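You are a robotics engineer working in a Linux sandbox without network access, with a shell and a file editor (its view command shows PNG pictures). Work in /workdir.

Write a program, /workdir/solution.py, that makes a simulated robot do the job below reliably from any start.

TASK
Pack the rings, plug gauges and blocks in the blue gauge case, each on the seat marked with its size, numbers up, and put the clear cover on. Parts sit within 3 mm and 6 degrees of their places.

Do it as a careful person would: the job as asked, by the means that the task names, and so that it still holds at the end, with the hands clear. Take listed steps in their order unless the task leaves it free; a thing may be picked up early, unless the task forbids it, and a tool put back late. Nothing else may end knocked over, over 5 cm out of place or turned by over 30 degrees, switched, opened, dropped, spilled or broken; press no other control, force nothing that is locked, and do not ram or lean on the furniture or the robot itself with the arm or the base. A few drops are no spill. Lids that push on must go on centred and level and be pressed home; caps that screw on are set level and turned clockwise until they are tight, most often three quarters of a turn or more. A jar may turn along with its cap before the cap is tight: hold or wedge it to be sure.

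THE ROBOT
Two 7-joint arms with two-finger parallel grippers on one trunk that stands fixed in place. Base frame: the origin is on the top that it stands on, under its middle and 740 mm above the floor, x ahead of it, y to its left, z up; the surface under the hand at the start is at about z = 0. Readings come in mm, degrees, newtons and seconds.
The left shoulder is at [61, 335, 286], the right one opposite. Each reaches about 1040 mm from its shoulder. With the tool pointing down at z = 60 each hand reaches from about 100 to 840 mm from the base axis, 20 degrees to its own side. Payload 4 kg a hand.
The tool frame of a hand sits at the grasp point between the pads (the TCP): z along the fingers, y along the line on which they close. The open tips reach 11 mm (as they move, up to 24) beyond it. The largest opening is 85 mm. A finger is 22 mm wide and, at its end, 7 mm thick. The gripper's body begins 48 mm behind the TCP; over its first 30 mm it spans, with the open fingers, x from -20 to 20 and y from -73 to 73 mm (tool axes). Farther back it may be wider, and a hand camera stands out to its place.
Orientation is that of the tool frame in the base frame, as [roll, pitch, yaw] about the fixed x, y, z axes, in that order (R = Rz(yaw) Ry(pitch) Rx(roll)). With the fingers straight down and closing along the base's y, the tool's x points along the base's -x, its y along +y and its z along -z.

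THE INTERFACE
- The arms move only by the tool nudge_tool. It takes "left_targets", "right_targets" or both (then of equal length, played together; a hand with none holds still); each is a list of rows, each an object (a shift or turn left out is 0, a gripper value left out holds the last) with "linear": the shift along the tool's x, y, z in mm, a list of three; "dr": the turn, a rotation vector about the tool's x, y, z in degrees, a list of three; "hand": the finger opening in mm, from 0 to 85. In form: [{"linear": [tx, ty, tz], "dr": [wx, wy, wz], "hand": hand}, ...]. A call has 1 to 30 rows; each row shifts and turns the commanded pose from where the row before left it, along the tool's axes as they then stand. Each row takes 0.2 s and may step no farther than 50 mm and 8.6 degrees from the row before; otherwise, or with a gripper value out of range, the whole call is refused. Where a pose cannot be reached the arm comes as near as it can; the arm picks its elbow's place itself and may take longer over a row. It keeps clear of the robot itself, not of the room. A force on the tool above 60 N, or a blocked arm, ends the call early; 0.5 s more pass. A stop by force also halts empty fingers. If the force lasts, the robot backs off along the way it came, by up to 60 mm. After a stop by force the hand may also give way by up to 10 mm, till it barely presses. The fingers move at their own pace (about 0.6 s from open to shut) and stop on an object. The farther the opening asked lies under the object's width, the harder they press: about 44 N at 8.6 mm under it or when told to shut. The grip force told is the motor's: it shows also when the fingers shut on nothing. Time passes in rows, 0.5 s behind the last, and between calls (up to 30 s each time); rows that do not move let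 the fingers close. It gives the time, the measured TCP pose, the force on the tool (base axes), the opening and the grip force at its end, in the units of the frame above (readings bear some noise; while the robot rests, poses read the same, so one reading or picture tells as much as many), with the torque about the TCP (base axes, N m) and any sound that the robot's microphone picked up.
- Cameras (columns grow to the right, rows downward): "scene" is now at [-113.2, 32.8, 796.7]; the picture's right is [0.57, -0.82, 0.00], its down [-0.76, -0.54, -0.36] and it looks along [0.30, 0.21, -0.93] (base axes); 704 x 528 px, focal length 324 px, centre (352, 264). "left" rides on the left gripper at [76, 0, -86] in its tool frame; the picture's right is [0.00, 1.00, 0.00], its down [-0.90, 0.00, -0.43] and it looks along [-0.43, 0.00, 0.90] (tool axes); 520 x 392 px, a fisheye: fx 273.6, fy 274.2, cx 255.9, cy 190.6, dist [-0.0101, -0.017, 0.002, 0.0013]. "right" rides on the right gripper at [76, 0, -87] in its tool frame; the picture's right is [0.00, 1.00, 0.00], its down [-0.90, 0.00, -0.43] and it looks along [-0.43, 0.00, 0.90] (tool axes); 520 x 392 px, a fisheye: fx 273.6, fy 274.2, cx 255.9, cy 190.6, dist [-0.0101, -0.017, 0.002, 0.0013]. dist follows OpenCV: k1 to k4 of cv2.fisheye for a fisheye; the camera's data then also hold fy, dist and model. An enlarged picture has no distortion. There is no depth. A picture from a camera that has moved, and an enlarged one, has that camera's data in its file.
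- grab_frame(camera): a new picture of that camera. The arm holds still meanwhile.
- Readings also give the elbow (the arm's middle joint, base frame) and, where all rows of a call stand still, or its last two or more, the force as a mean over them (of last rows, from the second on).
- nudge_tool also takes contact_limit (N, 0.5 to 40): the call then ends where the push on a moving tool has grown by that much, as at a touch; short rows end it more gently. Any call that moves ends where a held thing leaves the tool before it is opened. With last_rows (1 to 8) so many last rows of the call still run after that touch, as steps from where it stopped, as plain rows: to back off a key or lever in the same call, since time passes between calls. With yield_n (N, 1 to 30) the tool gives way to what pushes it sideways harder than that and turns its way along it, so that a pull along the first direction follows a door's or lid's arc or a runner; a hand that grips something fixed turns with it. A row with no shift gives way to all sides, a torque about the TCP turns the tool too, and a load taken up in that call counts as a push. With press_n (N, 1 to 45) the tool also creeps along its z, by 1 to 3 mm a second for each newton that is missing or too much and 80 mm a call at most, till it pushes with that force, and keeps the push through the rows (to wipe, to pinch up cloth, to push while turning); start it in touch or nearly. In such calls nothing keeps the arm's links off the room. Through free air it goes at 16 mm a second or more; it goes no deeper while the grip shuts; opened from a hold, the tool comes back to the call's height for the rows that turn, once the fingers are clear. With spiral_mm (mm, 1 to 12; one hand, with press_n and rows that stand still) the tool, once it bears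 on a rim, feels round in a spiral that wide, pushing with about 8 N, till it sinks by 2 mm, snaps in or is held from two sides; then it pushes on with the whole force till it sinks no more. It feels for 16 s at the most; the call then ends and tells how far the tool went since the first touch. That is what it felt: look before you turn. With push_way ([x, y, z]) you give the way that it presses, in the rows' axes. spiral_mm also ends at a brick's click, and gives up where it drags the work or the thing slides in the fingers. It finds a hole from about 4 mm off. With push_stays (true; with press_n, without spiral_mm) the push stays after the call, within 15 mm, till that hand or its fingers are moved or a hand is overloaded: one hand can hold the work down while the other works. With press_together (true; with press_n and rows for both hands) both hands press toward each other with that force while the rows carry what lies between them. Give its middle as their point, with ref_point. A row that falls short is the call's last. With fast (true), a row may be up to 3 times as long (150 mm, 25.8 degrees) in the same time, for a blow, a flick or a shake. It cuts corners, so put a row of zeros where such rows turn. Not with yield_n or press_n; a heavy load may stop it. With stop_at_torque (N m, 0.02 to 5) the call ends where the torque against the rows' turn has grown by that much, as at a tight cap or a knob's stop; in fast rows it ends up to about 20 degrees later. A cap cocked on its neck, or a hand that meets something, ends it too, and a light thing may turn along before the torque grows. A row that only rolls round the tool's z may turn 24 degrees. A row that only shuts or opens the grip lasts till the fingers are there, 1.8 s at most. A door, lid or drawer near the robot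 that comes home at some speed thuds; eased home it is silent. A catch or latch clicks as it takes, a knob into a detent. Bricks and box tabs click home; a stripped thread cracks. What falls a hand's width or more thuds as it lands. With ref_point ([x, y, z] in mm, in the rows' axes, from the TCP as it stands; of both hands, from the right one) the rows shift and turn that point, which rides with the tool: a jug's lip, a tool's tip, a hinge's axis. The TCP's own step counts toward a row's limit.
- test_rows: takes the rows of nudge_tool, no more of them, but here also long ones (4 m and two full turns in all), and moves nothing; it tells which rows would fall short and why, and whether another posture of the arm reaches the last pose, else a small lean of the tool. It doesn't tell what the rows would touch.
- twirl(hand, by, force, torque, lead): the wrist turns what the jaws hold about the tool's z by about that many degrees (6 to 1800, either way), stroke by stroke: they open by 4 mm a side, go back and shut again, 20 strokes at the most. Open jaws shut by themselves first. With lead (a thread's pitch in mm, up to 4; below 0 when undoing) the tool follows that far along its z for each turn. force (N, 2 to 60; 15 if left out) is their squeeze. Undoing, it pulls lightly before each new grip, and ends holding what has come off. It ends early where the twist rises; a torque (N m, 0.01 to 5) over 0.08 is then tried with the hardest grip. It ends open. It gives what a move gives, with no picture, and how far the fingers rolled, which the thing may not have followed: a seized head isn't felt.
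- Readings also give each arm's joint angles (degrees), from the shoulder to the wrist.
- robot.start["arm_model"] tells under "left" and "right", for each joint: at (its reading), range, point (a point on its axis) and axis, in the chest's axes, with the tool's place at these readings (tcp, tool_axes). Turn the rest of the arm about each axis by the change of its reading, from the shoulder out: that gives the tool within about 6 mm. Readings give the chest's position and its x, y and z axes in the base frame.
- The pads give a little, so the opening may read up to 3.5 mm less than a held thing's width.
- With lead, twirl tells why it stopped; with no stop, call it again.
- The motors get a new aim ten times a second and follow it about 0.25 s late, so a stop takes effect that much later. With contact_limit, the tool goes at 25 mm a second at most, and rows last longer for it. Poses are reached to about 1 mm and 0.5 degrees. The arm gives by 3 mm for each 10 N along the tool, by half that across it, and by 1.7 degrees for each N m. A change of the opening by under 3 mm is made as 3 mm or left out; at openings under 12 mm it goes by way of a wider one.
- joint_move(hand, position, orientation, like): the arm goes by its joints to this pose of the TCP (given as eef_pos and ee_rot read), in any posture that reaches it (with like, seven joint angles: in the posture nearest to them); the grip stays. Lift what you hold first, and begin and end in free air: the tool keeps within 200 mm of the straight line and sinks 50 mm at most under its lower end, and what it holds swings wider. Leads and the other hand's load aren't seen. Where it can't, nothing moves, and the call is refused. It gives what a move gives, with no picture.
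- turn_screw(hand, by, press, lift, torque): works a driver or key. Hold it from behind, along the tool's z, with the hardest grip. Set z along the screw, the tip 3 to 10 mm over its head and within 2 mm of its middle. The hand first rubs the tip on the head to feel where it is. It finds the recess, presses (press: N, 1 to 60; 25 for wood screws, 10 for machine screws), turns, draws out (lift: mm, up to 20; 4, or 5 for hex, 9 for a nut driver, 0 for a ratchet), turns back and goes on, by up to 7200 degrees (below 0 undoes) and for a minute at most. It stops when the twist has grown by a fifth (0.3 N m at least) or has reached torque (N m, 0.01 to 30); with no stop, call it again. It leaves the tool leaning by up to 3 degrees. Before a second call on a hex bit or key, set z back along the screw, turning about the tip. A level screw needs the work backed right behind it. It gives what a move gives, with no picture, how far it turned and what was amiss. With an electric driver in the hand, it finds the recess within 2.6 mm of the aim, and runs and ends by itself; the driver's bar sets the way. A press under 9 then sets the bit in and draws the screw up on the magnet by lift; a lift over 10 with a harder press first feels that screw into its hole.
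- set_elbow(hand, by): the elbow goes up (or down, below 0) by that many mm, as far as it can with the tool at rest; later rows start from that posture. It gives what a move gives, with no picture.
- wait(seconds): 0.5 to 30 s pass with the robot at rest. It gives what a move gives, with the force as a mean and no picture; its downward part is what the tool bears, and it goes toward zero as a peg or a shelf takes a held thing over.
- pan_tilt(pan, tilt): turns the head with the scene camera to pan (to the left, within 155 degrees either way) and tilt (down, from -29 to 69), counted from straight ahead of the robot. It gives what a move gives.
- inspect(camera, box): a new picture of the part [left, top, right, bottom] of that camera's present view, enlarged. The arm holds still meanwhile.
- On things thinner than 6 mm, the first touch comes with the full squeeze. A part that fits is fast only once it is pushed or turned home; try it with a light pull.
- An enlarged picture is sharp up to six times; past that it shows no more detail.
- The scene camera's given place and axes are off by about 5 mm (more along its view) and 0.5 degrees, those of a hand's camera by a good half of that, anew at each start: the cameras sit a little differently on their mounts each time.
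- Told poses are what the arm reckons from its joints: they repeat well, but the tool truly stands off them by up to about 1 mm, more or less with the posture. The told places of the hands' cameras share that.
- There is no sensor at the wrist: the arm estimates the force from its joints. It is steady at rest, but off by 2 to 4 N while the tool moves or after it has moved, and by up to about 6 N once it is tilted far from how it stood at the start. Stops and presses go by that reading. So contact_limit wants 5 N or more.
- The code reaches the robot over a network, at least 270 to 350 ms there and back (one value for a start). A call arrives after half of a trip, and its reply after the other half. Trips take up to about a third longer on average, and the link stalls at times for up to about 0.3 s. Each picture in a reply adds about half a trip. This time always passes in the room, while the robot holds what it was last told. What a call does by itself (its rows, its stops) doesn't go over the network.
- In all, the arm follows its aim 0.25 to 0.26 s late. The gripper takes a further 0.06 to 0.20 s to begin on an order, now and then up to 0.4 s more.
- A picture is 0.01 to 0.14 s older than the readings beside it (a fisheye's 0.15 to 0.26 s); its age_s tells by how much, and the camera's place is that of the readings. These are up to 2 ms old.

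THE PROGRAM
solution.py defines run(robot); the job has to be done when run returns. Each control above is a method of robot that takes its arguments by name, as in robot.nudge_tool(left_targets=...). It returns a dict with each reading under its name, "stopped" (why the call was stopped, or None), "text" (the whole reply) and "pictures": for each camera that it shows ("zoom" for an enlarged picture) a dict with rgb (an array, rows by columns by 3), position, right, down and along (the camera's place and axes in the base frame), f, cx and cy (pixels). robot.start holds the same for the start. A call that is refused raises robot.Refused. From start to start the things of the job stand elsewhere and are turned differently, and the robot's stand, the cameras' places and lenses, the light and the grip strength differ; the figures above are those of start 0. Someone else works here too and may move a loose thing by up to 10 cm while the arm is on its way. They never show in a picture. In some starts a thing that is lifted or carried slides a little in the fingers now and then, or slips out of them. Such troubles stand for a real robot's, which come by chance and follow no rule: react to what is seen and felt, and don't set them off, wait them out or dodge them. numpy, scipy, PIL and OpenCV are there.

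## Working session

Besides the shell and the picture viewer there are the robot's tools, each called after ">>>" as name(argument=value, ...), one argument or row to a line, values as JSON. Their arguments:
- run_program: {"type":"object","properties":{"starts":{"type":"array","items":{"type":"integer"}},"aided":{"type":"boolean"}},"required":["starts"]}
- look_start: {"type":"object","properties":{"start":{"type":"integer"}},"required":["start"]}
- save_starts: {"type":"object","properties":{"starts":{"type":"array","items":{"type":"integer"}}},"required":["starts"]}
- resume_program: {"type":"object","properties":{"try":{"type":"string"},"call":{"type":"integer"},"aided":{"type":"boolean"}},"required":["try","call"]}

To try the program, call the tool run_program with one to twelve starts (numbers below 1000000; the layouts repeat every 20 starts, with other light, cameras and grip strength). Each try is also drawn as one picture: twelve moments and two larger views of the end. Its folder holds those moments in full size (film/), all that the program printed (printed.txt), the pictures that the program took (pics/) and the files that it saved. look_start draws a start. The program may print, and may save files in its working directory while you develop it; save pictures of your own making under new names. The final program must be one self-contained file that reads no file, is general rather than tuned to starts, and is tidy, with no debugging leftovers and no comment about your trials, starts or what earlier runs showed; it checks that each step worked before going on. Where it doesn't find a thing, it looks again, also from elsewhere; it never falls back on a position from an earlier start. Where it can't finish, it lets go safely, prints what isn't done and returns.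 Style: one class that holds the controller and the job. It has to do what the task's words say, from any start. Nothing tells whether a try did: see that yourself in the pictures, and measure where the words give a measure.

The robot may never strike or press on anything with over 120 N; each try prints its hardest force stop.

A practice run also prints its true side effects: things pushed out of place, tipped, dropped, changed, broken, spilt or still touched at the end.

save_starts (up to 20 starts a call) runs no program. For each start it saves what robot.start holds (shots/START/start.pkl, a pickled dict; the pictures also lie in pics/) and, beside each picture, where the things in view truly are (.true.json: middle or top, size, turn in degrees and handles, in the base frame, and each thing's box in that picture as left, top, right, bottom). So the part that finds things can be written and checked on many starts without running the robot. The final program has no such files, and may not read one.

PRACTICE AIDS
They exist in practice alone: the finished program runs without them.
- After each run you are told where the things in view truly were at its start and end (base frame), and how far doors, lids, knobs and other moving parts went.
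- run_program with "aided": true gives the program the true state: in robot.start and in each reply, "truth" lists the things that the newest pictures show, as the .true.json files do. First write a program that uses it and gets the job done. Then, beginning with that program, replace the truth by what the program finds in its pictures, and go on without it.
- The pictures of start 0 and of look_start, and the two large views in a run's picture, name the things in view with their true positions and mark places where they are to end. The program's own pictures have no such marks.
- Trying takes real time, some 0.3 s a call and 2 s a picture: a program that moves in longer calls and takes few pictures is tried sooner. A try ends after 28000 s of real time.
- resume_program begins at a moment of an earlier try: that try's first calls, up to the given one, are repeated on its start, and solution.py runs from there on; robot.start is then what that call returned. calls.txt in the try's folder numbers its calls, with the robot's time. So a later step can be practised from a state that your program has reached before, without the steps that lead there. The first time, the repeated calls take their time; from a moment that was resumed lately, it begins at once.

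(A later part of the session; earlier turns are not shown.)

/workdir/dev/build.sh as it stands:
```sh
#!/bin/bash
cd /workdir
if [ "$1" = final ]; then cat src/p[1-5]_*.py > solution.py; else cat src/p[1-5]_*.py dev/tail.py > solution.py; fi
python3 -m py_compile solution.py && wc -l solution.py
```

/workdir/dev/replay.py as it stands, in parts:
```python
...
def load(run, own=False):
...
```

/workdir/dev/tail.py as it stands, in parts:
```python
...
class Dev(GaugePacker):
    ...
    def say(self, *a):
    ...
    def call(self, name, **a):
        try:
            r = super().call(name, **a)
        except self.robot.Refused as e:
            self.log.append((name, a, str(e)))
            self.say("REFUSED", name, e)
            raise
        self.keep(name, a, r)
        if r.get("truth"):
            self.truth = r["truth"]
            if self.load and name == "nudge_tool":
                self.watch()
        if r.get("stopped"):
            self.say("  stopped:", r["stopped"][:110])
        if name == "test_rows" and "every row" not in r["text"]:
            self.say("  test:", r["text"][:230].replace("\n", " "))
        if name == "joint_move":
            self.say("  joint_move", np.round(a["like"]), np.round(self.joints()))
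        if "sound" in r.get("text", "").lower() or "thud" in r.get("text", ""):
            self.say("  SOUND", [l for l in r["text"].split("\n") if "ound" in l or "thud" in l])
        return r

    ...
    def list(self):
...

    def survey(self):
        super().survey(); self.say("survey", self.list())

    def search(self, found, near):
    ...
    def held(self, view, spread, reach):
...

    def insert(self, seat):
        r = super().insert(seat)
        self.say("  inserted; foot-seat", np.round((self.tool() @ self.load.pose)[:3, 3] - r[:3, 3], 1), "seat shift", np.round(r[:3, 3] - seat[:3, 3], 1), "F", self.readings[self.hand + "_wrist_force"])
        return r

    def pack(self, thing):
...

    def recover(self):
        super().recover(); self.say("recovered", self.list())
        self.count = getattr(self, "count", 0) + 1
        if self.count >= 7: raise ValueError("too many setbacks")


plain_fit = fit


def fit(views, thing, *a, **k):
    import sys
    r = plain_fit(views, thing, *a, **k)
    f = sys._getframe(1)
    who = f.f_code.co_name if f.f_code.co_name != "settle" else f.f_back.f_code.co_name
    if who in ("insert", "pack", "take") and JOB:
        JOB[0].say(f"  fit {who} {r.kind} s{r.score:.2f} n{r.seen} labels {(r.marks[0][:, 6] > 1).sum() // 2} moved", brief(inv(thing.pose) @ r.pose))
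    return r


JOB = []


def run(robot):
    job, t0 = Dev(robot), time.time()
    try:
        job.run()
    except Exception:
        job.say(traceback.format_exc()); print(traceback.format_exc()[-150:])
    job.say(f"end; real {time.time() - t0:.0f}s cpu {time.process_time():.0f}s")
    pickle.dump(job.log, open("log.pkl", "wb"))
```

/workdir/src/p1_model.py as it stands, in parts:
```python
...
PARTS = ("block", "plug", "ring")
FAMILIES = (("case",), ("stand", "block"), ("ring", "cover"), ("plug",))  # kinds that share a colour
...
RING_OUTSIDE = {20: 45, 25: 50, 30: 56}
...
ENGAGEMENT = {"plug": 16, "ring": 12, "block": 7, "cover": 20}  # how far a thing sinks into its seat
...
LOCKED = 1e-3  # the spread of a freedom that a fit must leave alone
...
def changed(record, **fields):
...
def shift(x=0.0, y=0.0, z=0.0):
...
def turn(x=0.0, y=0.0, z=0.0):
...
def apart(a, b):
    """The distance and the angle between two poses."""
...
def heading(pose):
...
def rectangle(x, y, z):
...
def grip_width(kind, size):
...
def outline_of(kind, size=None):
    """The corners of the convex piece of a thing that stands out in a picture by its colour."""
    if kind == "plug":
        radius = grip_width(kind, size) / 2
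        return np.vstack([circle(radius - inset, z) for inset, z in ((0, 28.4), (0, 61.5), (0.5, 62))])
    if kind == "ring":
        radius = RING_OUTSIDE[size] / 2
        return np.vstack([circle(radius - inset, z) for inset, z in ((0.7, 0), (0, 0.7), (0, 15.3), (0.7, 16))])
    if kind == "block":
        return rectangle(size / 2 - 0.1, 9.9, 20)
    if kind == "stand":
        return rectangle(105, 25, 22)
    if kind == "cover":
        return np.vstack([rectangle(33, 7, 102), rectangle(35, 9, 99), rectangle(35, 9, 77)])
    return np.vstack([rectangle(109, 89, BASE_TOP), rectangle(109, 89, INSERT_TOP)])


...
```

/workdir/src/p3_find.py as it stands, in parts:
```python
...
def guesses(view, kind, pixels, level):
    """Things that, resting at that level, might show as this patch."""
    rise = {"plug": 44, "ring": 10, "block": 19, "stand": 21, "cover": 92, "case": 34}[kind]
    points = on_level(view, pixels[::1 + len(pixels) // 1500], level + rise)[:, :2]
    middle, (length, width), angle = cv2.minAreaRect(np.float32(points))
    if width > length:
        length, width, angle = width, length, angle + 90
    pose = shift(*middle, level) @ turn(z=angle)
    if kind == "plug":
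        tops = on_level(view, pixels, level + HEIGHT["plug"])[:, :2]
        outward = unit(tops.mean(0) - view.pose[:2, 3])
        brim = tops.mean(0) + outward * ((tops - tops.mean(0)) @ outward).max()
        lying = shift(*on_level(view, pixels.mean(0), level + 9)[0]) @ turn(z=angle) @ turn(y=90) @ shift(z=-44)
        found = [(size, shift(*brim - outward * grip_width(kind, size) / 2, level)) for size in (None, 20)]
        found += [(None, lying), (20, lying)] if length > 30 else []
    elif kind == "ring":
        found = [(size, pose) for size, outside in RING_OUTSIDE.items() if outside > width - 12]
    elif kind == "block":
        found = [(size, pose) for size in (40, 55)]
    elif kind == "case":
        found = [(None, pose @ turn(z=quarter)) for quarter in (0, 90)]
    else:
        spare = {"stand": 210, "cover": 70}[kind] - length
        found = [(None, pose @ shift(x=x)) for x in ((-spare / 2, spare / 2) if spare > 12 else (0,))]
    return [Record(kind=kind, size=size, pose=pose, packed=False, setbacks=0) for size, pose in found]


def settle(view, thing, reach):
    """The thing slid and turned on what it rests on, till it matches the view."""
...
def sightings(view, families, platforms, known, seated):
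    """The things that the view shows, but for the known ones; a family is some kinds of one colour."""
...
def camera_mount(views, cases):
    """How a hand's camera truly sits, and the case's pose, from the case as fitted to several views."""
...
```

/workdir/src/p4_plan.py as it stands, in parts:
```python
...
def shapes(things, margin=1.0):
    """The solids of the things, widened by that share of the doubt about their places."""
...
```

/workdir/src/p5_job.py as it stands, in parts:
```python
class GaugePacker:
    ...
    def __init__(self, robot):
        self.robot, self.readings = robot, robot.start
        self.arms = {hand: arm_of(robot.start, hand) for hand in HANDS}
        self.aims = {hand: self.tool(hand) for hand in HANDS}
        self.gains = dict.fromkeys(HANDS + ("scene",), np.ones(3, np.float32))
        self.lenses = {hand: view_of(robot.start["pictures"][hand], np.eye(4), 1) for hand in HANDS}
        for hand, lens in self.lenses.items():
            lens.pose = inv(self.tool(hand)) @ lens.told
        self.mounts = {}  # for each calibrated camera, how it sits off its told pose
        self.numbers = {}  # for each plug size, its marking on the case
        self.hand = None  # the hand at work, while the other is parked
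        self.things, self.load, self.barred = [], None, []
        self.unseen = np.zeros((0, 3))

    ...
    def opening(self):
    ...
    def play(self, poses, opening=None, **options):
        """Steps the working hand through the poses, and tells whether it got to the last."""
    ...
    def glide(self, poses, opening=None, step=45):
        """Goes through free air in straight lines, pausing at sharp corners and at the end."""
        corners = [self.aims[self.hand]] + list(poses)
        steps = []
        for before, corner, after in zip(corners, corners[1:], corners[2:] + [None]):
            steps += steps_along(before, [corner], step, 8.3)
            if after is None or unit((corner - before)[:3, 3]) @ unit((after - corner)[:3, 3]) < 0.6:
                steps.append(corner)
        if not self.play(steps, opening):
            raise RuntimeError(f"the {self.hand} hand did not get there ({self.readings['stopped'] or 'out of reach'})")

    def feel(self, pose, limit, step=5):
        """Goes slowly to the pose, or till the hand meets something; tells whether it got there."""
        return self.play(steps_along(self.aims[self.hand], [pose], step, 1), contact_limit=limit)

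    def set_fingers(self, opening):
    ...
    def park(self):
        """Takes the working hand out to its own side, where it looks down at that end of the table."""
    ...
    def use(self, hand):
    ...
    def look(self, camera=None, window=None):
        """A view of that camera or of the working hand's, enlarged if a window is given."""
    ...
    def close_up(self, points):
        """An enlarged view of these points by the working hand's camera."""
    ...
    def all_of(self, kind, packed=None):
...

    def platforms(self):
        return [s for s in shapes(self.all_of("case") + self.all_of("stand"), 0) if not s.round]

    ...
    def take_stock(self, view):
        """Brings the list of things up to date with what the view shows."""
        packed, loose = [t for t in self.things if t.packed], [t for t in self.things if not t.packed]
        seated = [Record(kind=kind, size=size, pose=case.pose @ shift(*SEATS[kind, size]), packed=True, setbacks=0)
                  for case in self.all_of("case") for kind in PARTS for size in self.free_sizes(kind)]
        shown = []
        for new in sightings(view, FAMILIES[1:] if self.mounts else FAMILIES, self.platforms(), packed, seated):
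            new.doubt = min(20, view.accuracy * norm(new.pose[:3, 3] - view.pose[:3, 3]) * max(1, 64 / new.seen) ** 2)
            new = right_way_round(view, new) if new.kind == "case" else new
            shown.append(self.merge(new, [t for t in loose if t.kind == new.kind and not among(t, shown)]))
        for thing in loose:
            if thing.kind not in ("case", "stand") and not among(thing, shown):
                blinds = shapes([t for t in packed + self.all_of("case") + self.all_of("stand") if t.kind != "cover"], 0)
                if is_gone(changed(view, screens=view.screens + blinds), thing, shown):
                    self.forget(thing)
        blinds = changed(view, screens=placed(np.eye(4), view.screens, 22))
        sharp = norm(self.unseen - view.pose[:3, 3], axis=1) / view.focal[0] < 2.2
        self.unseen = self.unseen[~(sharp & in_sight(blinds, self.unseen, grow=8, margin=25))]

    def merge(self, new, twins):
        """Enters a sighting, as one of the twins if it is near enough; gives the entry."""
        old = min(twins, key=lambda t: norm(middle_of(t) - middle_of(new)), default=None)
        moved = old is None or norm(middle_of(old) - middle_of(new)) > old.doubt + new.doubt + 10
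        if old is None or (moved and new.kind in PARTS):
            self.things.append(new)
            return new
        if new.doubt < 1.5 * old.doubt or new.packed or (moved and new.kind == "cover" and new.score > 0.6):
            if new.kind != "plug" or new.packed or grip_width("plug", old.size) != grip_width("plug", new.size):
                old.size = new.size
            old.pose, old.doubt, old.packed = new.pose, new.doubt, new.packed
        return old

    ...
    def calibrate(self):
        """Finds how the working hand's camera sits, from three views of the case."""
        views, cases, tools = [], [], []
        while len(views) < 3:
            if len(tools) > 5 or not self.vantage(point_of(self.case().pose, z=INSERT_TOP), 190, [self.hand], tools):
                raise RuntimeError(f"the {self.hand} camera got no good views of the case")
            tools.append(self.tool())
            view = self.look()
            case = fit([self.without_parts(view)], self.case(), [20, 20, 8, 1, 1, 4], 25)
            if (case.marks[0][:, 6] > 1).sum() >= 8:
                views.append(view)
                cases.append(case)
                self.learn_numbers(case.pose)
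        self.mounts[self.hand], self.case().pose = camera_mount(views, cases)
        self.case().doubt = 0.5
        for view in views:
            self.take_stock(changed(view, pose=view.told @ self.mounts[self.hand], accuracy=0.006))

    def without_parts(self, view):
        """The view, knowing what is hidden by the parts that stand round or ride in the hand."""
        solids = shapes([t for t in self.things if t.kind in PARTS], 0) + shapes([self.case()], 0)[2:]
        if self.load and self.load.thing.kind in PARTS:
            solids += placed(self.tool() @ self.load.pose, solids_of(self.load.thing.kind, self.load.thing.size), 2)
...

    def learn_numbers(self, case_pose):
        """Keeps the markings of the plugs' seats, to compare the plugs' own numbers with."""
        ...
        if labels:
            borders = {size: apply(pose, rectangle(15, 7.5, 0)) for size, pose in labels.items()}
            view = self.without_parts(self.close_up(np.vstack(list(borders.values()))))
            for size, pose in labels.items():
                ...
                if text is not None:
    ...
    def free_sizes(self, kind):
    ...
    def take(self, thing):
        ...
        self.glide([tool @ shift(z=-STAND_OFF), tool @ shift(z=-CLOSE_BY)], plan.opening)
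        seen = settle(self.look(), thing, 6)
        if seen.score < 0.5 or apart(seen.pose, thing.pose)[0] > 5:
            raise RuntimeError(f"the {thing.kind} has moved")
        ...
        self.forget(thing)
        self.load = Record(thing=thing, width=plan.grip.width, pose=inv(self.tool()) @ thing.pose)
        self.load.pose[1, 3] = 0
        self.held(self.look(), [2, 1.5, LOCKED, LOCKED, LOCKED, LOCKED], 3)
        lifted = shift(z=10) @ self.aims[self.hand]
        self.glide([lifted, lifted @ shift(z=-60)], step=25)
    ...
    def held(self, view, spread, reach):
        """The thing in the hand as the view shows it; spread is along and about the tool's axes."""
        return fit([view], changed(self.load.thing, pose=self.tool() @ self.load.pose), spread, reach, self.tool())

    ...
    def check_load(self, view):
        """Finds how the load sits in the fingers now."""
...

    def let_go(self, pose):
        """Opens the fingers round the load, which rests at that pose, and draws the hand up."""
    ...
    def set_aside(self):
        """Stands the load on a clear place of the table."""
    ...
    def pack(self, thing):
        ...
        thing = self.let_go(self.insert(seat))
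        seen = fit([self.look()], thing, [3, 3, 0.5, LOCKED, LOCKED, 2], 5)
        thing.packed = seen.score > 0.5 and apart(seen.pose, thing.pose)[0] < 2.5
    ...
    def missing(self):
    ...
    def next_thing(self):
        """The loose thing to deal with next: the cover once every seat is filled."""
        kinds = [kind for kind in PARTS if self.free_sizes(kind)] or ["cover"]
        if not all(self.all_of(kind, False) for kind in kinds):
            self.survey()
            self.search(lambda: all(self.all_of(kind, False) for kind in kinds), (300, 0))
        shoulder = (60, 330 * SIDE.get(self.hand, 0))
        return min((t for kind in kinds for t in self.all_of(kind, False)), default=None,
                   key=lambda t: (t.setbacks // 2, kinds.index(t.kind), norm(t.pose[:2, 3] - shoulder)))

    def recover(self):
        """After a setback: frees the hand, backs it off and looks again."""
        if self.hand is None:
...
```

View /workdir/pics/a.png

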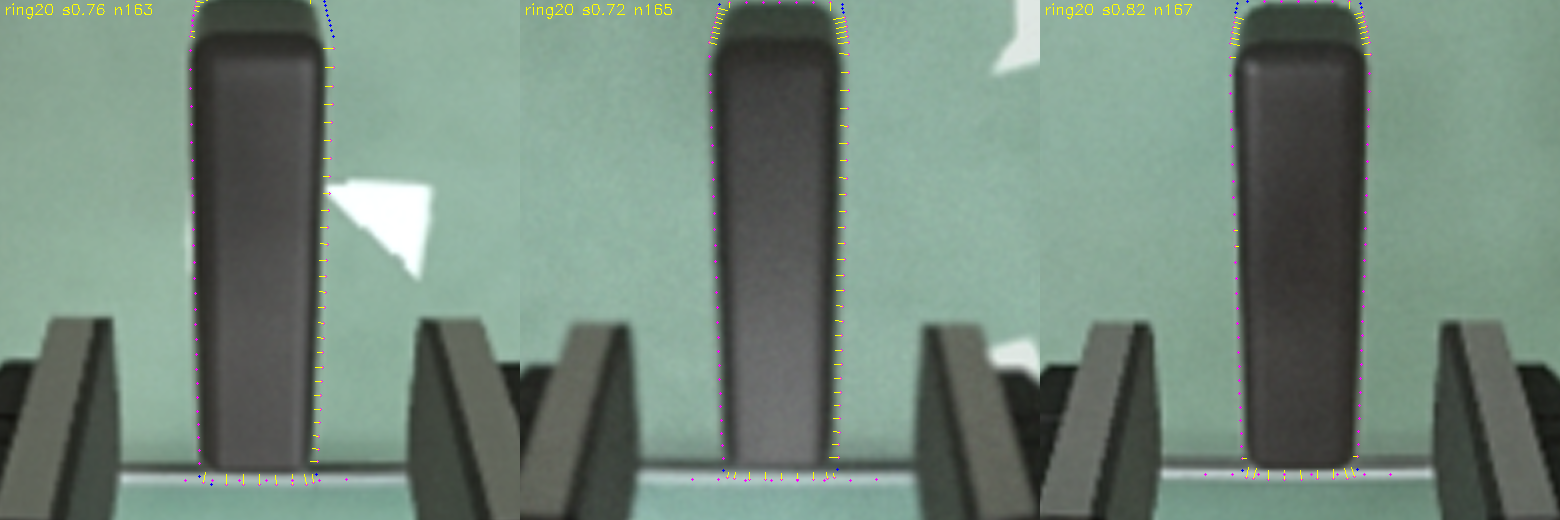

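```bash
cd /workdir; python3 - <<'E'
p='src/p1_model.py'; s=open(p).read()
s=s.replace('''np.vstack([rectangle(33, 7, 102), rectangle(35, 9, 99), rectangle(35, 9, 77)])''','''np.vstack([rectangle(32, 6, 102)] + [rectangle(x, y, z) for x, y in ((32, 9), (35, 6)) for z in (77, 99)])''')
open(p,'w').write(s)
p='src/p3_find.py'; s=open(p).read()
s=s.replace("found = [(size, pose) for size, outside in RING_OUTSIDE.items()","found = [(size, shift(*middle, level)) for size, outside in RING_OUTSIDE.items()")
open(p,'w').write(s)
p='src/p5_job.py'; s=open(p).read()
def sub(a,b,new):
    global s
    i=s.index(a); j=s.index(b,i); s=s[:i]+new+s[j:]
sub('        if not self.play(steps, opening):','    def feel(','''        if self.play(steps, opening):
            return
        if self.readings["stopped"] or apart(self.tool(), poses[-1])[0] > 15 or not self.play([poses[-1]] * 2):
            raise RuntimeError(f"the {self.hand} hand did not get there ({self.readings['stopped'] or 'out of reach'})")

''')
sub('    def without_parts(','    def learn_numbers(','''    def view_for(self, thing, view):
        """The view, knowing which parts hide this thing or blend with it."""
        others = [t for t in self.things if t.kind in PARTS and t is not thing]
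        if self.load and self.load.thing.kind in PARTS and self.load.thing is not thing:
            others.append(changed(self.load.thing, pose=self.tool() @ self.load.pose, doubt=2))
        posts = shapes([thing], 0)[2:] if thing.kind == "case" else []
        return changed(view, screens=view.screens + shapes(others, 0.5) + posts,
                       lookalikes=shapes([t for t in others if t.kind == thing.kind], 0.5))

''')
s=s.replace("case = fit([self.without_parts(view)], self.case(),","case = fit([self.view_for(self.case(), view)], self.case(),")
s=s.replace("view = self.without_parts(self.close_up(np.vstack(list(borders.values()))))","view = self.view_for(self.case(), self.close_up(np.vstack(list(borders.values()))))")
s=s.replace('''        self.mounts[self.hand], self.case().pose = camera_mount(views, cases)
        self.case().doubt = 0.5
''','''        self.mounts[self.hand], pose = camera_mount(views, cases)
        self.move_case(pose, 0.5)
''')
s=s.replace('''    def platforms(self):''','''    def move_case(self, pose, doubt):
        """Notes where the case stands, and with it the parts in it."""
        case, pose = self.case(), shift(*pose[:2, 3]) @ turn(z=heading(pose))
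        for thing in [t for t in self.things if t.packed]:
            thing.pose = pose @ inv(case.pose) @ thing.pose
        case.pose, case.doubt = pose, doubt

    def platforms(self):''')
s=s.replace('''        for new in sightings(view, FAMILIES[1:] if self.mounts else FAMILIES, self.platforms(), packed, seated):''',
'''        sure = any(case.doubt < 2 for case in self.all_of("case"))
        for new in sightings(view, FAMILIES[sure:], self.platforms(), packed, seated):''')
sub('        if new.doubt < 1.5 * old.doubt or new.packed','    def survey(','''        if new.kind == "case" and new.doubt < old.doubt:
            self.move_case(new.pose, new.doubt)
        elif new.doubt < 1.5 * old.doubt or new.packed or (moved and new.kind == "cover"):
            if new.kind != "plug" or new.packed or grip_width("plug", old.size) != grip_width("plug", new.size):
                old.size = new.size
            old.pose, old.doubt, old.packed = new.pose, new.doubt, new.packed
        return old

''')
s=s.replace("elif new.doubt < 1.5 * old.doubt or new.packed or (moved and new.kind == \"cover\"):","elif new.kind != \"case\" and (new.doubt < 1.5 * old.doubt or new.packed or (moved and new.kind == \"cover\")):")
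s=s.replace("        seen = settle(self.look(), thing, 6)\n","        seen = settle(self.view_for(thing, self.look()), thing, 6)\n")
s=s.replace('''        self.held(self.look(), [2, 1.5, LOCKED, LOCKED, LOCKED, LOCKED], 3)
''','')
s=s.replace('''        return fit([view], changed(self.load.thing, pose=self.tool() @ self.load.pose), spread, reach, self.tool())''',
'''        thing = changed(self.load.thing, pose=self.tool() @ self.load.pose)
        return fit([self.view_for(self.load.thing, view)], thing, spread, reach, self.tool())''')
sub('    def insert(','    def let_go(','''    def aim_at(self, seat):
        """From a new picture: the tool's pose when the load sits at that seat, given in the case's frame."""
        view, case = self.look(), self.case()
        self.check_load(view)
        spread = 1 + case.doubt
        seen = fit([self.view_for(case, view)], case, [spread, spread, 0.5, LOCKED, LOCKED, spread / 4], 2 * spread)
        if seen.score < 0.6 and seen.seen > 20:
            case.doubt = 20
            raise RuntimeError("the case has been moved")
        self.move_case(seen.pose, 0.5)
        return seen.pose @ seat @ inv(self.load.pose)

    def insert(self, seat):
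        """Lowers the load into the seat that it hovers over, and gives its pose there."""
        kind, seat = self.load.thing.kind, inv(self.case().pose) @ seat
        depth, home = ENGAGEMENT[kind], shift(z=-4 if kind == "cover" else -1.5)
        tool = self.aim_at(seat)
        self.glide([shift(z=depth + 30) @ tool], step=25)
        for attempt in range(5):
            self.glide([shift(z=depth + 5) @ tool], step=13)
            tool = self.aim_at(seat)
            lag = self.aims[self.hand] @ inv(self.tool())
            probe = turn(z=90 * attempt) @ shift(x=0.9 * bool(attempt)) @ turn(z=-90 * attempt)
            self.play([probe @ lag @ shift(z=depth + 3) @ tool])
            for force in (10, 20):
                self.feel(shift(z=(home @ tool - self.tool())[2, 3]) @ self.aims[self.hand], force, 3)
                sunk = depth - (self.tool() - tool)[2, 3]
                if sunk > depth - 2:
                    return self.case().pose @ seat
                if sunk < 0.5:
                    break
        raise RuntimeError(f"the {kind} does not go into its seat")

''')
s=s.replace("seen = fit([self.look()], thing, [3, 3, 0.5, LOCKED, LOCKED, 2], 5)","seen = fit([self.view_for(thing, self.look())], thing, [3, 3, 0.5, LOCKED, LOCKED, 2], 5)")
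sub('    def recover(','def run(robot)','''    def recover(self):
        """After a setback: frees the hand, backs it off and looks again."""
        if self.hand is None:
            return
        if not self.load or self.opening() < self.load.width - 5:
            self.load = None
            self.set_fingers(np.clip(self.opening() + 8, 30, 85))
        height = self.tool()[2, 3]
        if height < 170:
            way = shift(z=190 - height) @ self.aims[self.hand] if self.load else self.aims[self.hand] @ shift(z=height - 190)
            self.glide([way], step=25)
        if not self.load:
            self.take_stock(self.look())
        if self.case().doubt >= 20:
            self.survey()

    def step(self):
        """Deals with one thing; tells whether there may be more to do."""
        if self.load:
            self.use(self.load.hand)
            self.set_aside()
        self.current = self.next_thing()
        if self.current:
            self.pack(self.current)
        return self.current and not self.all_of("cover", True)

    def run(self):
        troubled = False
        for _ in range(40):
            try:
                if troubled:
                    self.recover()
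                troubled = False
                if not self.step():
                    break
            except (RuntimeError, self.robot.Refused) as setback:
                print(f"Trying again: {setback}.")
                troubled = True
                if self.current:
                    self.current.setbacks += 1
        if self.hand:
            self.park()
        left = [f"{kind} {size}" for kind in PARTS for size in self.free_sizes(kind)]
        left += [] if self.all_of("cover", True) else ["the cover"]
        print("Not done: " + ", ".join(left) if left else "All gauges are packed and the cover is on.")


''')
s=s.replace('''        kinds = [kind for kind in PARTS if self.free_sizes(kind)] or ["cover"]
        if not all(self.all_of(kind, False) for kind in kinds):
            self.survey()
            self.search(lambda: all(self.all_of(kind, False) for kind in kinds), (300, 0))
''','''        kinds = [kind for kind in PARTS if self.free_sizes(kind)] or ["cover"]
        if not self.things:
            self.survey()
            self.search(lambda: not self.missing(), (300, 0))
        elif not all(self.all_of(kind, False) for kind in kinds + ["case"]):
            self.survey()
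            self.search(lambda: all(self.all_of(kind, False) for kind in kinds + ["case"]), (300, 0))
        if not self.all_of("case"):
            return None
''')
s=s.replace("self.load = Record(thing=thing, width","self.load = Record(thing=thing, hand=self.hand, width")
s=s.replace("self.things, self.load, self.barred = [], None, []","self.things, self.current, self.load, self.barred = [], None, None, []")
open(p,'w').write(s)
p='dev/tail.py'; s=open(p).read()
s=s.replace('if who in ("insert", "pack", "take")','if who in ("aim_at", "pack", "take")')
s=s.replace('''self.say("  stopped:", r["stopped"][:110])''','''self.say("  stopped:", r["stopped"][8:70], np.round(self.tool()[:3, 3], 1))''')
open(p,'w').write(s)
E
dev/build.sh
```

```text
1657 solution.py
```

>>> run_program(
  starts=[7,10,11,16,17,18],
  aided=true,
)

```text
start 7: the program ran to its end; ended at 377 s after 283 calls; force stops 0; side effects: none; picture: runs/014_start7/film.png
truly, at the start (base frame, mm): setting ring middle [475.0, 231.0, 8.0], turned 168.0 degrees; setting ring middle [324.0, 102.0, 8.0], turned -9.0 degrees; setting ring middle [287.0, 15.0, 8.0], turned 12.0 degrees; plug gauge middle [201.0, 54.0, 31.0], turned -104.0 degrees; plug gauge middle [476.0, -8.0, 31.0], turned 173.0 degrees; plug gauge middle [377.0, -1.0, 31.0], turned 37.0 degrees; plug gauge middle [543.0, 41.0, 31.0], turned -86.0 degrees; length block middle [177.0, -19.0, 10.0], turned -164.0 degrees; length block middle [607.0, 189.0, 10.0], turned 134.0 degrees; dust cover middle [311.0, -464.0, 51.0], turned 168.0 degrees; plug gauge stand middle [420.0, 65.0, 11.0], turned -90.0 degrees; gauge case middle [315.0, -200.0, 24.0], turned -90.0 degrees
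truly, at the end (base frame, mm): setting ring middle [270.0, -126.0, 44.0], turned 122.0 degrees; setting ring middle [270.0, -195.0, 44.0], turned -15.0 degrees; setting ring middle [270.0, -269.0, 44.0], turned 28.0 degrees; plug gauge middle [383.0, -122.0, 51.0], turned -80.0 degrees; plug gauge middle [383.0, -174.0, 51.0], turned 145.0 degrees; plug gauge middle [383.0, -226.0, 51.0], turned 82.0 degrees; plug gauge middle [383.0, -278.0, 51.0], turned -164.0 degrees; length block middle [330.0, -146.0, 39.0], turned -90.0 degrees; length block middle [330.0, -245.0, 39.0], turned 90.0 degrees; dust cover middle [316.0, -199.0, 67.0], turned -90.0 degrees
Trying again: no arm can take the plug where it is.
All gauges are packed and the cover is on.

start 10: the program ran to its end; ended at 366 s after 267 calls; force stops 0; side effects: none; picture: runs/014_start10/film.png
truly, at the start (base frame, mm): setting ring middle [597.0, 140.0, 8.0], turned 96.0 degrees; setting ring middle [501.0, 119.0, 8.0], turned 109.0 degrees; setting ring middle [153.0, 21.0, 8.0], turned -120.0 degrees; plug gauge middle [446.0, -48.0, 31.0], turned -54.0 degrees; plug gauge middle [315.0, -266.0, 31.0], turned 169.0 degrees; plug gauge middle [184.0, 281.0, 31.0], turned 121.0 degrees; plug gauge middle [246.0, 144.0, 31.0], turned -146.0 degrees; length block middle [358.0, 278.0, 10.0], turned 103.0 degrees; length block middle [254.0, 205.0, 10.0], turned -62.0 degrees; dust cover middle [407.0, -441.0, 51.0], turned 151.0 degrees; plug gauge stand middle [420.0, 165.0, 11.0], turned -90.0 degrees; gauge case middle [315.0, -100.0, 24.0], turned -90.0 degrees
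truly, at the end (base frame, mm): setting ring middle [270.0, -26.0, 44.0], turned 141.0 degrees; setting ring middle [270.0, -95.0, 44.0], turned 78.0 degrees; setting ring middle [270.0, -169.0, 44.0], turned -150.0 degrees; plug gauge middle [383.0, -22.0, 51.0], turned -39.0 degrees; plug gauge middle [383.0, -74.0, 51.0], turned -131.0 degrees; plug gauge middle [383.0, -126.0, 51.0], turned 76.0 degrees; plug gauge middle [383.0, -178.0, 51.0], turned 138.0 degrees; length block middle [330.0, -45.0, 39.0], turned 90.0 degrees; length block middle [330.0, -145.0, 39.0], turned -90.0 degrees; dust cover middle [316.0, -99.0, 67.0], turned -90.0 degrees; drill middle [453.0, 933.0, 56.0], turned -90.0 degrees
All gauges are packed and the cover is on.

start 11: the program ran to its end; ended at 384 s after 285 calls; force stops 0; side effects: none; picture: runs/014_start11/film.png
truly, at the start (base frame, mm): setting ring middle [288.0, -7.0, 8.0], turned -40.0 degrees; setting ring middle [329.0, 289.0, 8.0], turned -114.0 degrees; setting ring middle [96.0, 185.0, 8.0], turned 103.0 degrees; plug gauge middle [301.0, 81.0, 31.0], turned -95.0 degrees; plug gauge middle [613.0, -68.0, 31.0], turned 17.0 degrees; plug gauge middle [221.0, 113.0, 31.0], turned 176.0 degrees; plug gauge middle [421.0, 202.0, 31.0], turned -69.0 degrees; length block middle [176.0, 159.0, 10.0], turned 119.0 degrees; length block middle [556.0, 124.0, 10.0], turned -80.0 degrees; dust cover middle [419.0, -479.0, 51.0], turned 20.0 degrees; gauge case middle [315.0, -200.0, 24.0], turned -90.0 degrees; plug gauge stand middle [420.0, 65.0, 11.0], turned -90.0 degrees
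truly, at the end (base frame, mm): setting ring middle [270.0, -126.0, 44.0], turned -55.0 degrees; setting ring middle [270.0, -195.0, 44.0], turned 21.0 degrees; setting ring middle [270.0, -269.0, 44.0], turned 73.0 degrees; plug gauge middle [383.0, -122.0, 51.0], turned 175.0 degrees; plug gauge middle [383.0, -174.0, 51.0], turned 17.0 degrees; plug gauge middle [383.0, -226.0, 51.0], turned 146.0 degrees; plug gauge middle [383.0, -278.0, 51.0], turned -69.0 degrees; length block middle [330.0, -145.0, 39.0], turned 90.0 degrees; length block middle [330.0, -245.0, 39.0], turned 90.0 degrees; dust cover middle [315.0, -200.0, 67.0], turned 90.0 degrees; drill middle [453.0, 833.0, 56.0], turned -90.0 degrees; end mill middle [453.0, 905.0, 50.0], turned -90.0 degrees
All gauges are packed and the cover is on.

start 16: the program ran to its end; ended at 423 s after 321 calls; force stops 0; side effects: none; picture: runs/014_start16/film.png
truly, at the start (base frame, mm): setting ring middle [581.0, 81.0, 8.0], turned 172.0 degrees; setting ring middle [133.0, -68.0, 8.0], turned 140.0 degrees; setting ring middle [415.0, -222.0, 8.0], turned -4.0 degrees; plug gauge middle [425.0, -18.0, 31.0], turned -99.0 degrees; plug gauge middle [324.0, 103.0, 31.0], turned 130.0 degrees; plug gauge middle [132.0, 161.0, 31.0], turned 56.0 degrees; plug gauge middle [190.0, 184.0, 31.0], turned 76.0 degrees; length block middle [333.0, 29.0, 10.0], turned 123.0 degrees; length block middle [499.0, -78.0, 10.0], turned -122.0 degrees; dust cover middle [279.0, 504.0, 51.0], turned -169.0 degrees; gauge case middle [335.0, 250.0, 24.0], turned 90.0 degrees; plug gauge stand middle [230.0, -15.0, 11.0], turned 90.0 degrees
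truly, at the end (base frame, mm): setting ring middle [380.0, 176.0, 44.0], turned 168.0 degrees; setting ring middle [380.0, 245.0, 44.0], turned 79.0 degrees; setting ring middle [380.0, 319.0, 44.0], turned 150.0 degrees; plug gauge middle [267.0, 172.0, 51.0], turned -55.0 degrees; plug gauge middle [267.0, 224.0, 51.0], turned 146.0 degrees; plug gauge middle [267.0, 276.0, 51.0], turned -11.0 degrees; plug gauge middle [267.0, 328.0, 51.0], turned 17.0 degrees; length block middle [320.0, 195.0, 39.0], turned 90.0 degrees; length block middle [320.0, 295.0, 39.0], turned -90.0 degrees; dust cover middle [335.0, 250.0, 67.0], turned 90.0 degrees; drill middle [197.0, -783.0, 56.0], turned 90.0 degrees; deburring brush middle [400.0, -885.0, 31.0], turned 90.0 degrees; collet board middle [305.0, -855.0, 12.0], turned 90.0 degrees; end mill middle [197.0, -855.0, 50.0], turned 90.0 degrees
Trying again: the block has moved.
Trying again: the ring slipped out of the fingers.
All gauges are packed and the cover is on.

start 17: the program ran to its end; ended at 426 s after 295 calls; force stops 0; side effects: none; picture: runs/014_start17/film.png
truly, at the start (base frame, mm): setting ring middle [530.0, 206.0, 8.0], turned -126.0 degrees; setting ring middle [505.0, -121.0, 8.0], turned -176.0 degrees; setting ring middle [295.0, 148.0, 8.0], turned 167.0 degrees; plug gauge middle [609.0, 47.0, 31.0], turned 91.0 degrees; plug gauge middle [437.0, -221.0, 31.0], turned -174.0 degrees; plug gauge middle [171.0, 5.0, 31.0], turned 144.0 degrees; plug gauge middle [306.0, -35.0, 31.0], turned -130.0 degrees; length block middle [233.0, -33.0, 10.0], turned -127.0 degrees; length block middle [124.0, -191.0, 10.0], turned -157.0 degrees; dust cover middle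 [434.0, -516.0, 51.0], turned -152.0 degrees; plug gauge stand middle [420.0, 65.0, 11.0], turned -90.0 degrees; gauge case middle [315.0, -200.0, 24.0], turned -90.0 degrees
truly, at the end (base frame, mm): setting ring middle [270.0, -126.0, 44.0], turned 174.0 degrees; setting ring middle [270.0, -195.0, 44.0], turned -147.0 degrees; setting ring middle [270.0, -269.0, 44.0], turned -148.0 degrees; plug gauge middle [383.0, -122.0, 51.0], turned 45.0 degrees; plug gauge middle [383.0, -174.0, 51.0], turned 141.0 degrees; plug gauge middle [383.0, -226.0, 51.0], turned -127.0 degrees; plug gauge middle [383.0, -278.0, 51.0], turned -70.0 degrees; length block middle [330.0, -145.0, 39.0], turned -90.0 degrees; length block middle [330.0, -245.0, 39.0], turned -91.0 degrees; dust cover middle [315.0, -199.0, 67.0], turned -90.0 degrees
All gauges are packed and the cover is on.

start 18: the program ran to its end; ended at 423 s after 302 calls; force stops 0; side effects: gc ring30 is still touched; picture: runs/014_start18/film.png
truly, at the start (base frame, mm): setting ring middle [169.0, 252.0, 8.0], turned 70.0 degrees; setting ring middle [106.0, -81.0, 8.0], turned -112.0 degrees; setting ring middle [483.0, -81.0, 8.0], turned 174.0 degrees; plug gauge middle [170.0, 110.0, 31.0], turned 142.0 degrees; plug gauge middle [534.0, 223.0, 31.0], turned -131.0 degrees; plug gauge middle [446.0, 22.0, 31.0], turned 34.0 degrees; plug gauge middle [342.0, 41.0, 31.0], turned -28.0 degrees; length block middle [193.0, 164.0, 10.0], turned -106.0 degrees; length block middle [169.0, -207.0, 10.0], turned -24.0 degrees; dust cover middle [449.0, 551.0, 51.0], turned 43.0 degrees; gauge case middle [335.0, 250.0, 24.0], turned 90.0 degrees; plug gauge stand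 middle [230.0, -15.0, 11.0], turned 90.0 degrees
truly, at the end (base frame, mm): setting ring middle [380.0, 176.0, 44.0], turned 49.0 degrees; setting ring middle [380.0, 245.0, 44.0], turned -48.0 degrees; setting ring middle [381.0, 319.0, 176.0], turned 114.0 degrees; plug gauge middle [267.0, 172.0, 51.0], turned 157.0 degrees; plug gauge middle [267.0, 224.0, 51.0], turned -161.0 degrees; plug gauge middle [267.0, 276.0, 51.0], turned 18.0 degrees; plug gauge middle [267.0, 328.0, 51.0], turned 11.0 degrees; length block middle [193.0, 164.0, 10.0], turned -106.0 degrees; length block middle [320.0, 295.0, 39.0], turned -90.0 degrees; dust cover middle [449.0, 551.0, 51.0], turned 43.0 degrees; gauge case middle [335.0, 250.0, 24.0], turned 90.0 degrees; plug gauge stand middle [230.0, -15.0, 11.0], turned 90.0 degrees
Trying again: no arm can take the block where it is.
Trying again: no arm can take the block where it is.
Trying again: the plug slipped out of the fingers.
Trying again: the ring slipped out of the fingers.
Trying again: the ring has moved.
Trying again: the ring slipped out of the fingers.
Trying again: row 1 steps farther than a row can; nothing moved.
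if self.count >= 7: raise ValueError("too many setbacks")
                        ^^^^^^^^^^^^^^^^^^^^^^^^^^^^^^^^^^^^^
ValueError: too many setbacks
```

```bash
cd /workdir; for s in 7 10 11 16 17 18; do echo "--- $s"; grep -E "SLIDE|SETBACK|recovered|stopped|search|joint_move|SOUND|REFUSED|end;" runs/014_start$s/dev.txt | cut -c1-170 | head -30; done; grep -A22 "== cover" runs/014_start7/dev.txt | cut -c1-150
```

```text
--- 7
[95 132s] SETBACK no arm can take the plug where it is
[98 135s] recovered ca(315,-200) st(420,66) ri30(288,15) ri25(324,101) ri20(476,228) pl20(543,39) pl(476,-9) co(311,-464) pl(378,-2)
[139 184s]   TRUE SLIDE [0.3 0.2 2.2 0. ] w 16.7 [383.0, -175.0, 129.0] 0 145.0 tool [ 383. -175.  156.]
[170 221s]   stopped: in row 7 (left hand): the force on the tool changed by as much [ 383.7 -280.2   89.7]
[171 223s]   TRUE SLIDE [-0.5  0.3 -0.2  3. ] w 20.1 [383.0, -279.0, 52.0] 3 -162.0 tool [ 384. -280.   76.]
[278 369s]   stopped: in row 10 (right hand): the force on the tool changed by as mu [ 315.9 -199.7  119.7]
[283 376s] end; real 659s cpu 23s
--- 10
[256 349s]   TRUE SLIDE [-0.1 -0.2  6.4  0. ] w 18.0 [317.0, -100.0, 140.0] 0 -90.0 tool [317. -97. 199.]
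[262 358s]   stopped: in row 9 (right hand): the force on the tool changed by as muc [315.9 -96.2 126.3]
[267 365s] end; real 621s cpu 20s
--- 11
[27 44s] search True ca(315,-190) st(417,68) bl40(171,160) bl55(554,127) ri30(92,186) ri25(327,290) ri20(282,-5) pl20(420,203) pl(216,114) pl(295,83) co(423,-468) pl(610,
[280 376s]   stopped: in row 10 (right hand): the force on the tool changed by as mu [ 315.3 -202.3  118.5]
[285 384s] end; real 673s cpu 23s
--- 16
[32 49s] SETBACK the block has moved
[35 53s] recovered ca(336,250) st(231,-16) bl55(499,-77) ri25(135,-68) ri30(407,-228) ri20(583,81) pl20(192,184) pl(133,160) pl(325,102) pl(417,-24) co(281,503) bl40(306,
[227 290s]   TRUE SLIDE [-0.2 -1.4  0.4  7. ] w 54.7 [381.0, 320.0, 62.0] 7 146.0 tool [379. 317.  80.]
[228 293s]   TRUE SLIDE [-0.8  0.4 -0.2 -5. ] w 54.0 [380.0, 319.0, 53.0] 2 150.0 tool [378. 317.  71.]
[228 293s]   stopped: in row 6 (right hand): the force on the tool changed by as muc [378.5 316.8  70.6]
[234 300s]   stopped: in row 6 (right hand): the force on the tool changed by as muc [377.7 316.7  70.3]
[251 322s]   stopped: in row 5 (right hand): the held thing left the tool; the comma [582.4  80.6  94.6]
[251 322s] SETBACK the ring slipped out of the fingers
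[254 325s] recovered ca(337,251) st(231,-15) co(281,503) ri20(585,81)
[316 416s]   stopped: in row 10 (left hand): the force on the tool changed by as muc [335.  251.1 120.3]
[321 423s] end; real 729s cpu 24s
--- 17
[21 34s] search True ca(314,-198) st(421,63) bl55(120,-192) bl40(237,-33) ri30(293,147) ri25(506,-123) ri20(536,211) pl20(308,-35) pl(168,4) pl(443,-221) co(436,-513) pl(
[128 179s]   stopped: in row 6 (left hand): the force on the tool changed by as much [ 385.1 -275.    91.2]
[290 418s]   stopped: in row 9 (right hand): the force on the tool changed by as muc [ 314.7 -198.7  119.3]
[295 426s] end; real 697s cpu 24s
--- 18
[10 15s] SETBACK no arm can take the block where it is
[10 15s] recovered ca(344,244) st(243,-21) bl55(183,-213) bl40(203,157) ri25(119,-86) ri30(497,-86) ri20(178,245) pl(181,105) pl20(353,36) pl(458,18) pl(544,219) co(458,5
[10 15s] SETBACK no arm can take the block where it is
[10 15s] recovered ca(344,244) st(243,-21) bl55(183,-213) bl40(203,157) ri25(119,-86) ri30(497,-86) ri20(178,245) pl(181,105) pl20(353,36) pl(458,18) pl(544,219) co(458,5
[43 72s]   TRUE SLIDE [-0.2  0.2 -0.3  6. ] w 20.0 [320.0, 298.0, 46.0] 6 -90.0 tool [320. 293.  71.]
[43 72s]   stopped: in row 4 (left hand): the force on the tool changed by as much [320.1 292.9  70.8]
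[46 75s]   TRUE SLIDE [ 0.1  0.   0.6 -5. ] w 20.0 [320.0, 296.0, 49.0] 1 -90.0 tool [320. 294.  75.]
[116 161s]   TRUE SLIDE [ 43.3 -27.9  66.9   2. ] w 0.0 [547.0, 215.0, 33.0] 2 -132.0 tool [514. 202. 135.]
[116 161s]   stopped: in row 4 (left hand): the held thing left the tool; the comman [514.5 201.8 134.6]
[116 161s] SETBACK the plug slipped out of the fingers
[119 164s] recovered ca(336,251) st(233,-15) bl40(195,163) ri20(109,-80) ri30(484,-80) ri20(170,253) pl(447,23) co(448,551) pl(549,215)
[193 269s]   stopped: in row 5 (right hand): the held thing left the tool; the comma [167.1 254.2  94.2]
[193 269s] SETBACK the ring slipped out of the fingers
[196 273s] recovered ca(334,251) st(229,-14) bl40(192,165) ri20(110,-79) ri30(483,-80) co(447,551) ri20(135,232)
[210 287s] SETBACK the ring has moved
[213 291s] recovered ca(334,251) st(228,-14) bl40(191,164) ri30(483,-80) co(447,551) ri20(133,232) ri25(21,-83)
[252 351s]   stopped: in row 5 (left hand): the held thing left the tool; the comman [154.1 198.2  87.9]
[252 351s] SETBACK the ring slipped out of the fingers
[255 355s] recovered ca(336,250) st(230,-15) bl40(194,164) ri30(483,-80) co(447,551) ri20(173,214)
[301 420s] REFUSED nudge_tool row 1 steps farther than a row can; nothing moved
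[302 423s] recovered ca(334,252) st(229,-14) bl40(192,165) co(447,551)
[302 423s] end; real 721s cpu 40s
[246 318s] == cover None [ 311. -464.    0.]
[257 339s] calibrated right [0.2, -0.4, -0.4] r[-0.1, 0.1, 0.0] case [315.3, -199.1, 0.0] r[-0.0, -0.0, -90.1] [12, 14, 17, 20]
[264 345s] lined up cover None right tilt 0 cost 0.2 direct True [ 310.8 -462.7    0. ] TRUE-EST [0.2, -1.3, 0.0] tilt 0 (est 0.0) dyaw -0.2 [-18.   0
[266 349s]   fit take cover s0.94 n166 labels 0 moved [-0.5, 0.6, 1.2] r[-0.0, -0.0, 0.0]
[273 361s]   held s0.85 n100 w18.0 d [ 0.4  0.8 -0. ] [ 0.1  0.6 -0.1] TRUE-EST [-0.4, -0.4, 0.6] tilt 0 (est 0.8) dyaw -0.0
[273 361s]   fit aim_at case s0.91 n77 labels 5 moved [-0.1, 0.1, 0.4] r[0.0, -0.0, -0.0]
[276 365s]   held s0.89 n93 w18.0 d [ 0.5 -0.6  0. ] [ 0.1 -0.   0.2] TRUE-EST [0.2, -0.2, 0.9] tilt 0 (est 0.4) dyaw 0.2
[276 365s]   fit aim_at case s0.78 n68 labels 5 moved [0.0, -0.1, 0.2] r[-0.0, 0.0, 0.0]
[278 369s]   stopped: in row 10 (right hand): the force on the tool changed by as mu [ 315.9 -199.7  119.7]
[278 369s]   inserted; foot-seat [ 1.1 -0.3 -0. ] seat shift [-0.   0.1  0. ] F [0.2, 0.3, -3.2]
[281 372s]   fit pack cover s0.55 n161 labels 0 moved [-1.5, 1.2, 0.1] r[0.0, 0.0, 0.0]
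[281 372s]   done True TRUE-EST [0.7, 0.0, 0.0] tilt 0 (est 0.0) dyaw 0.1
[283 376s] end; real 659s cpu 23s
```

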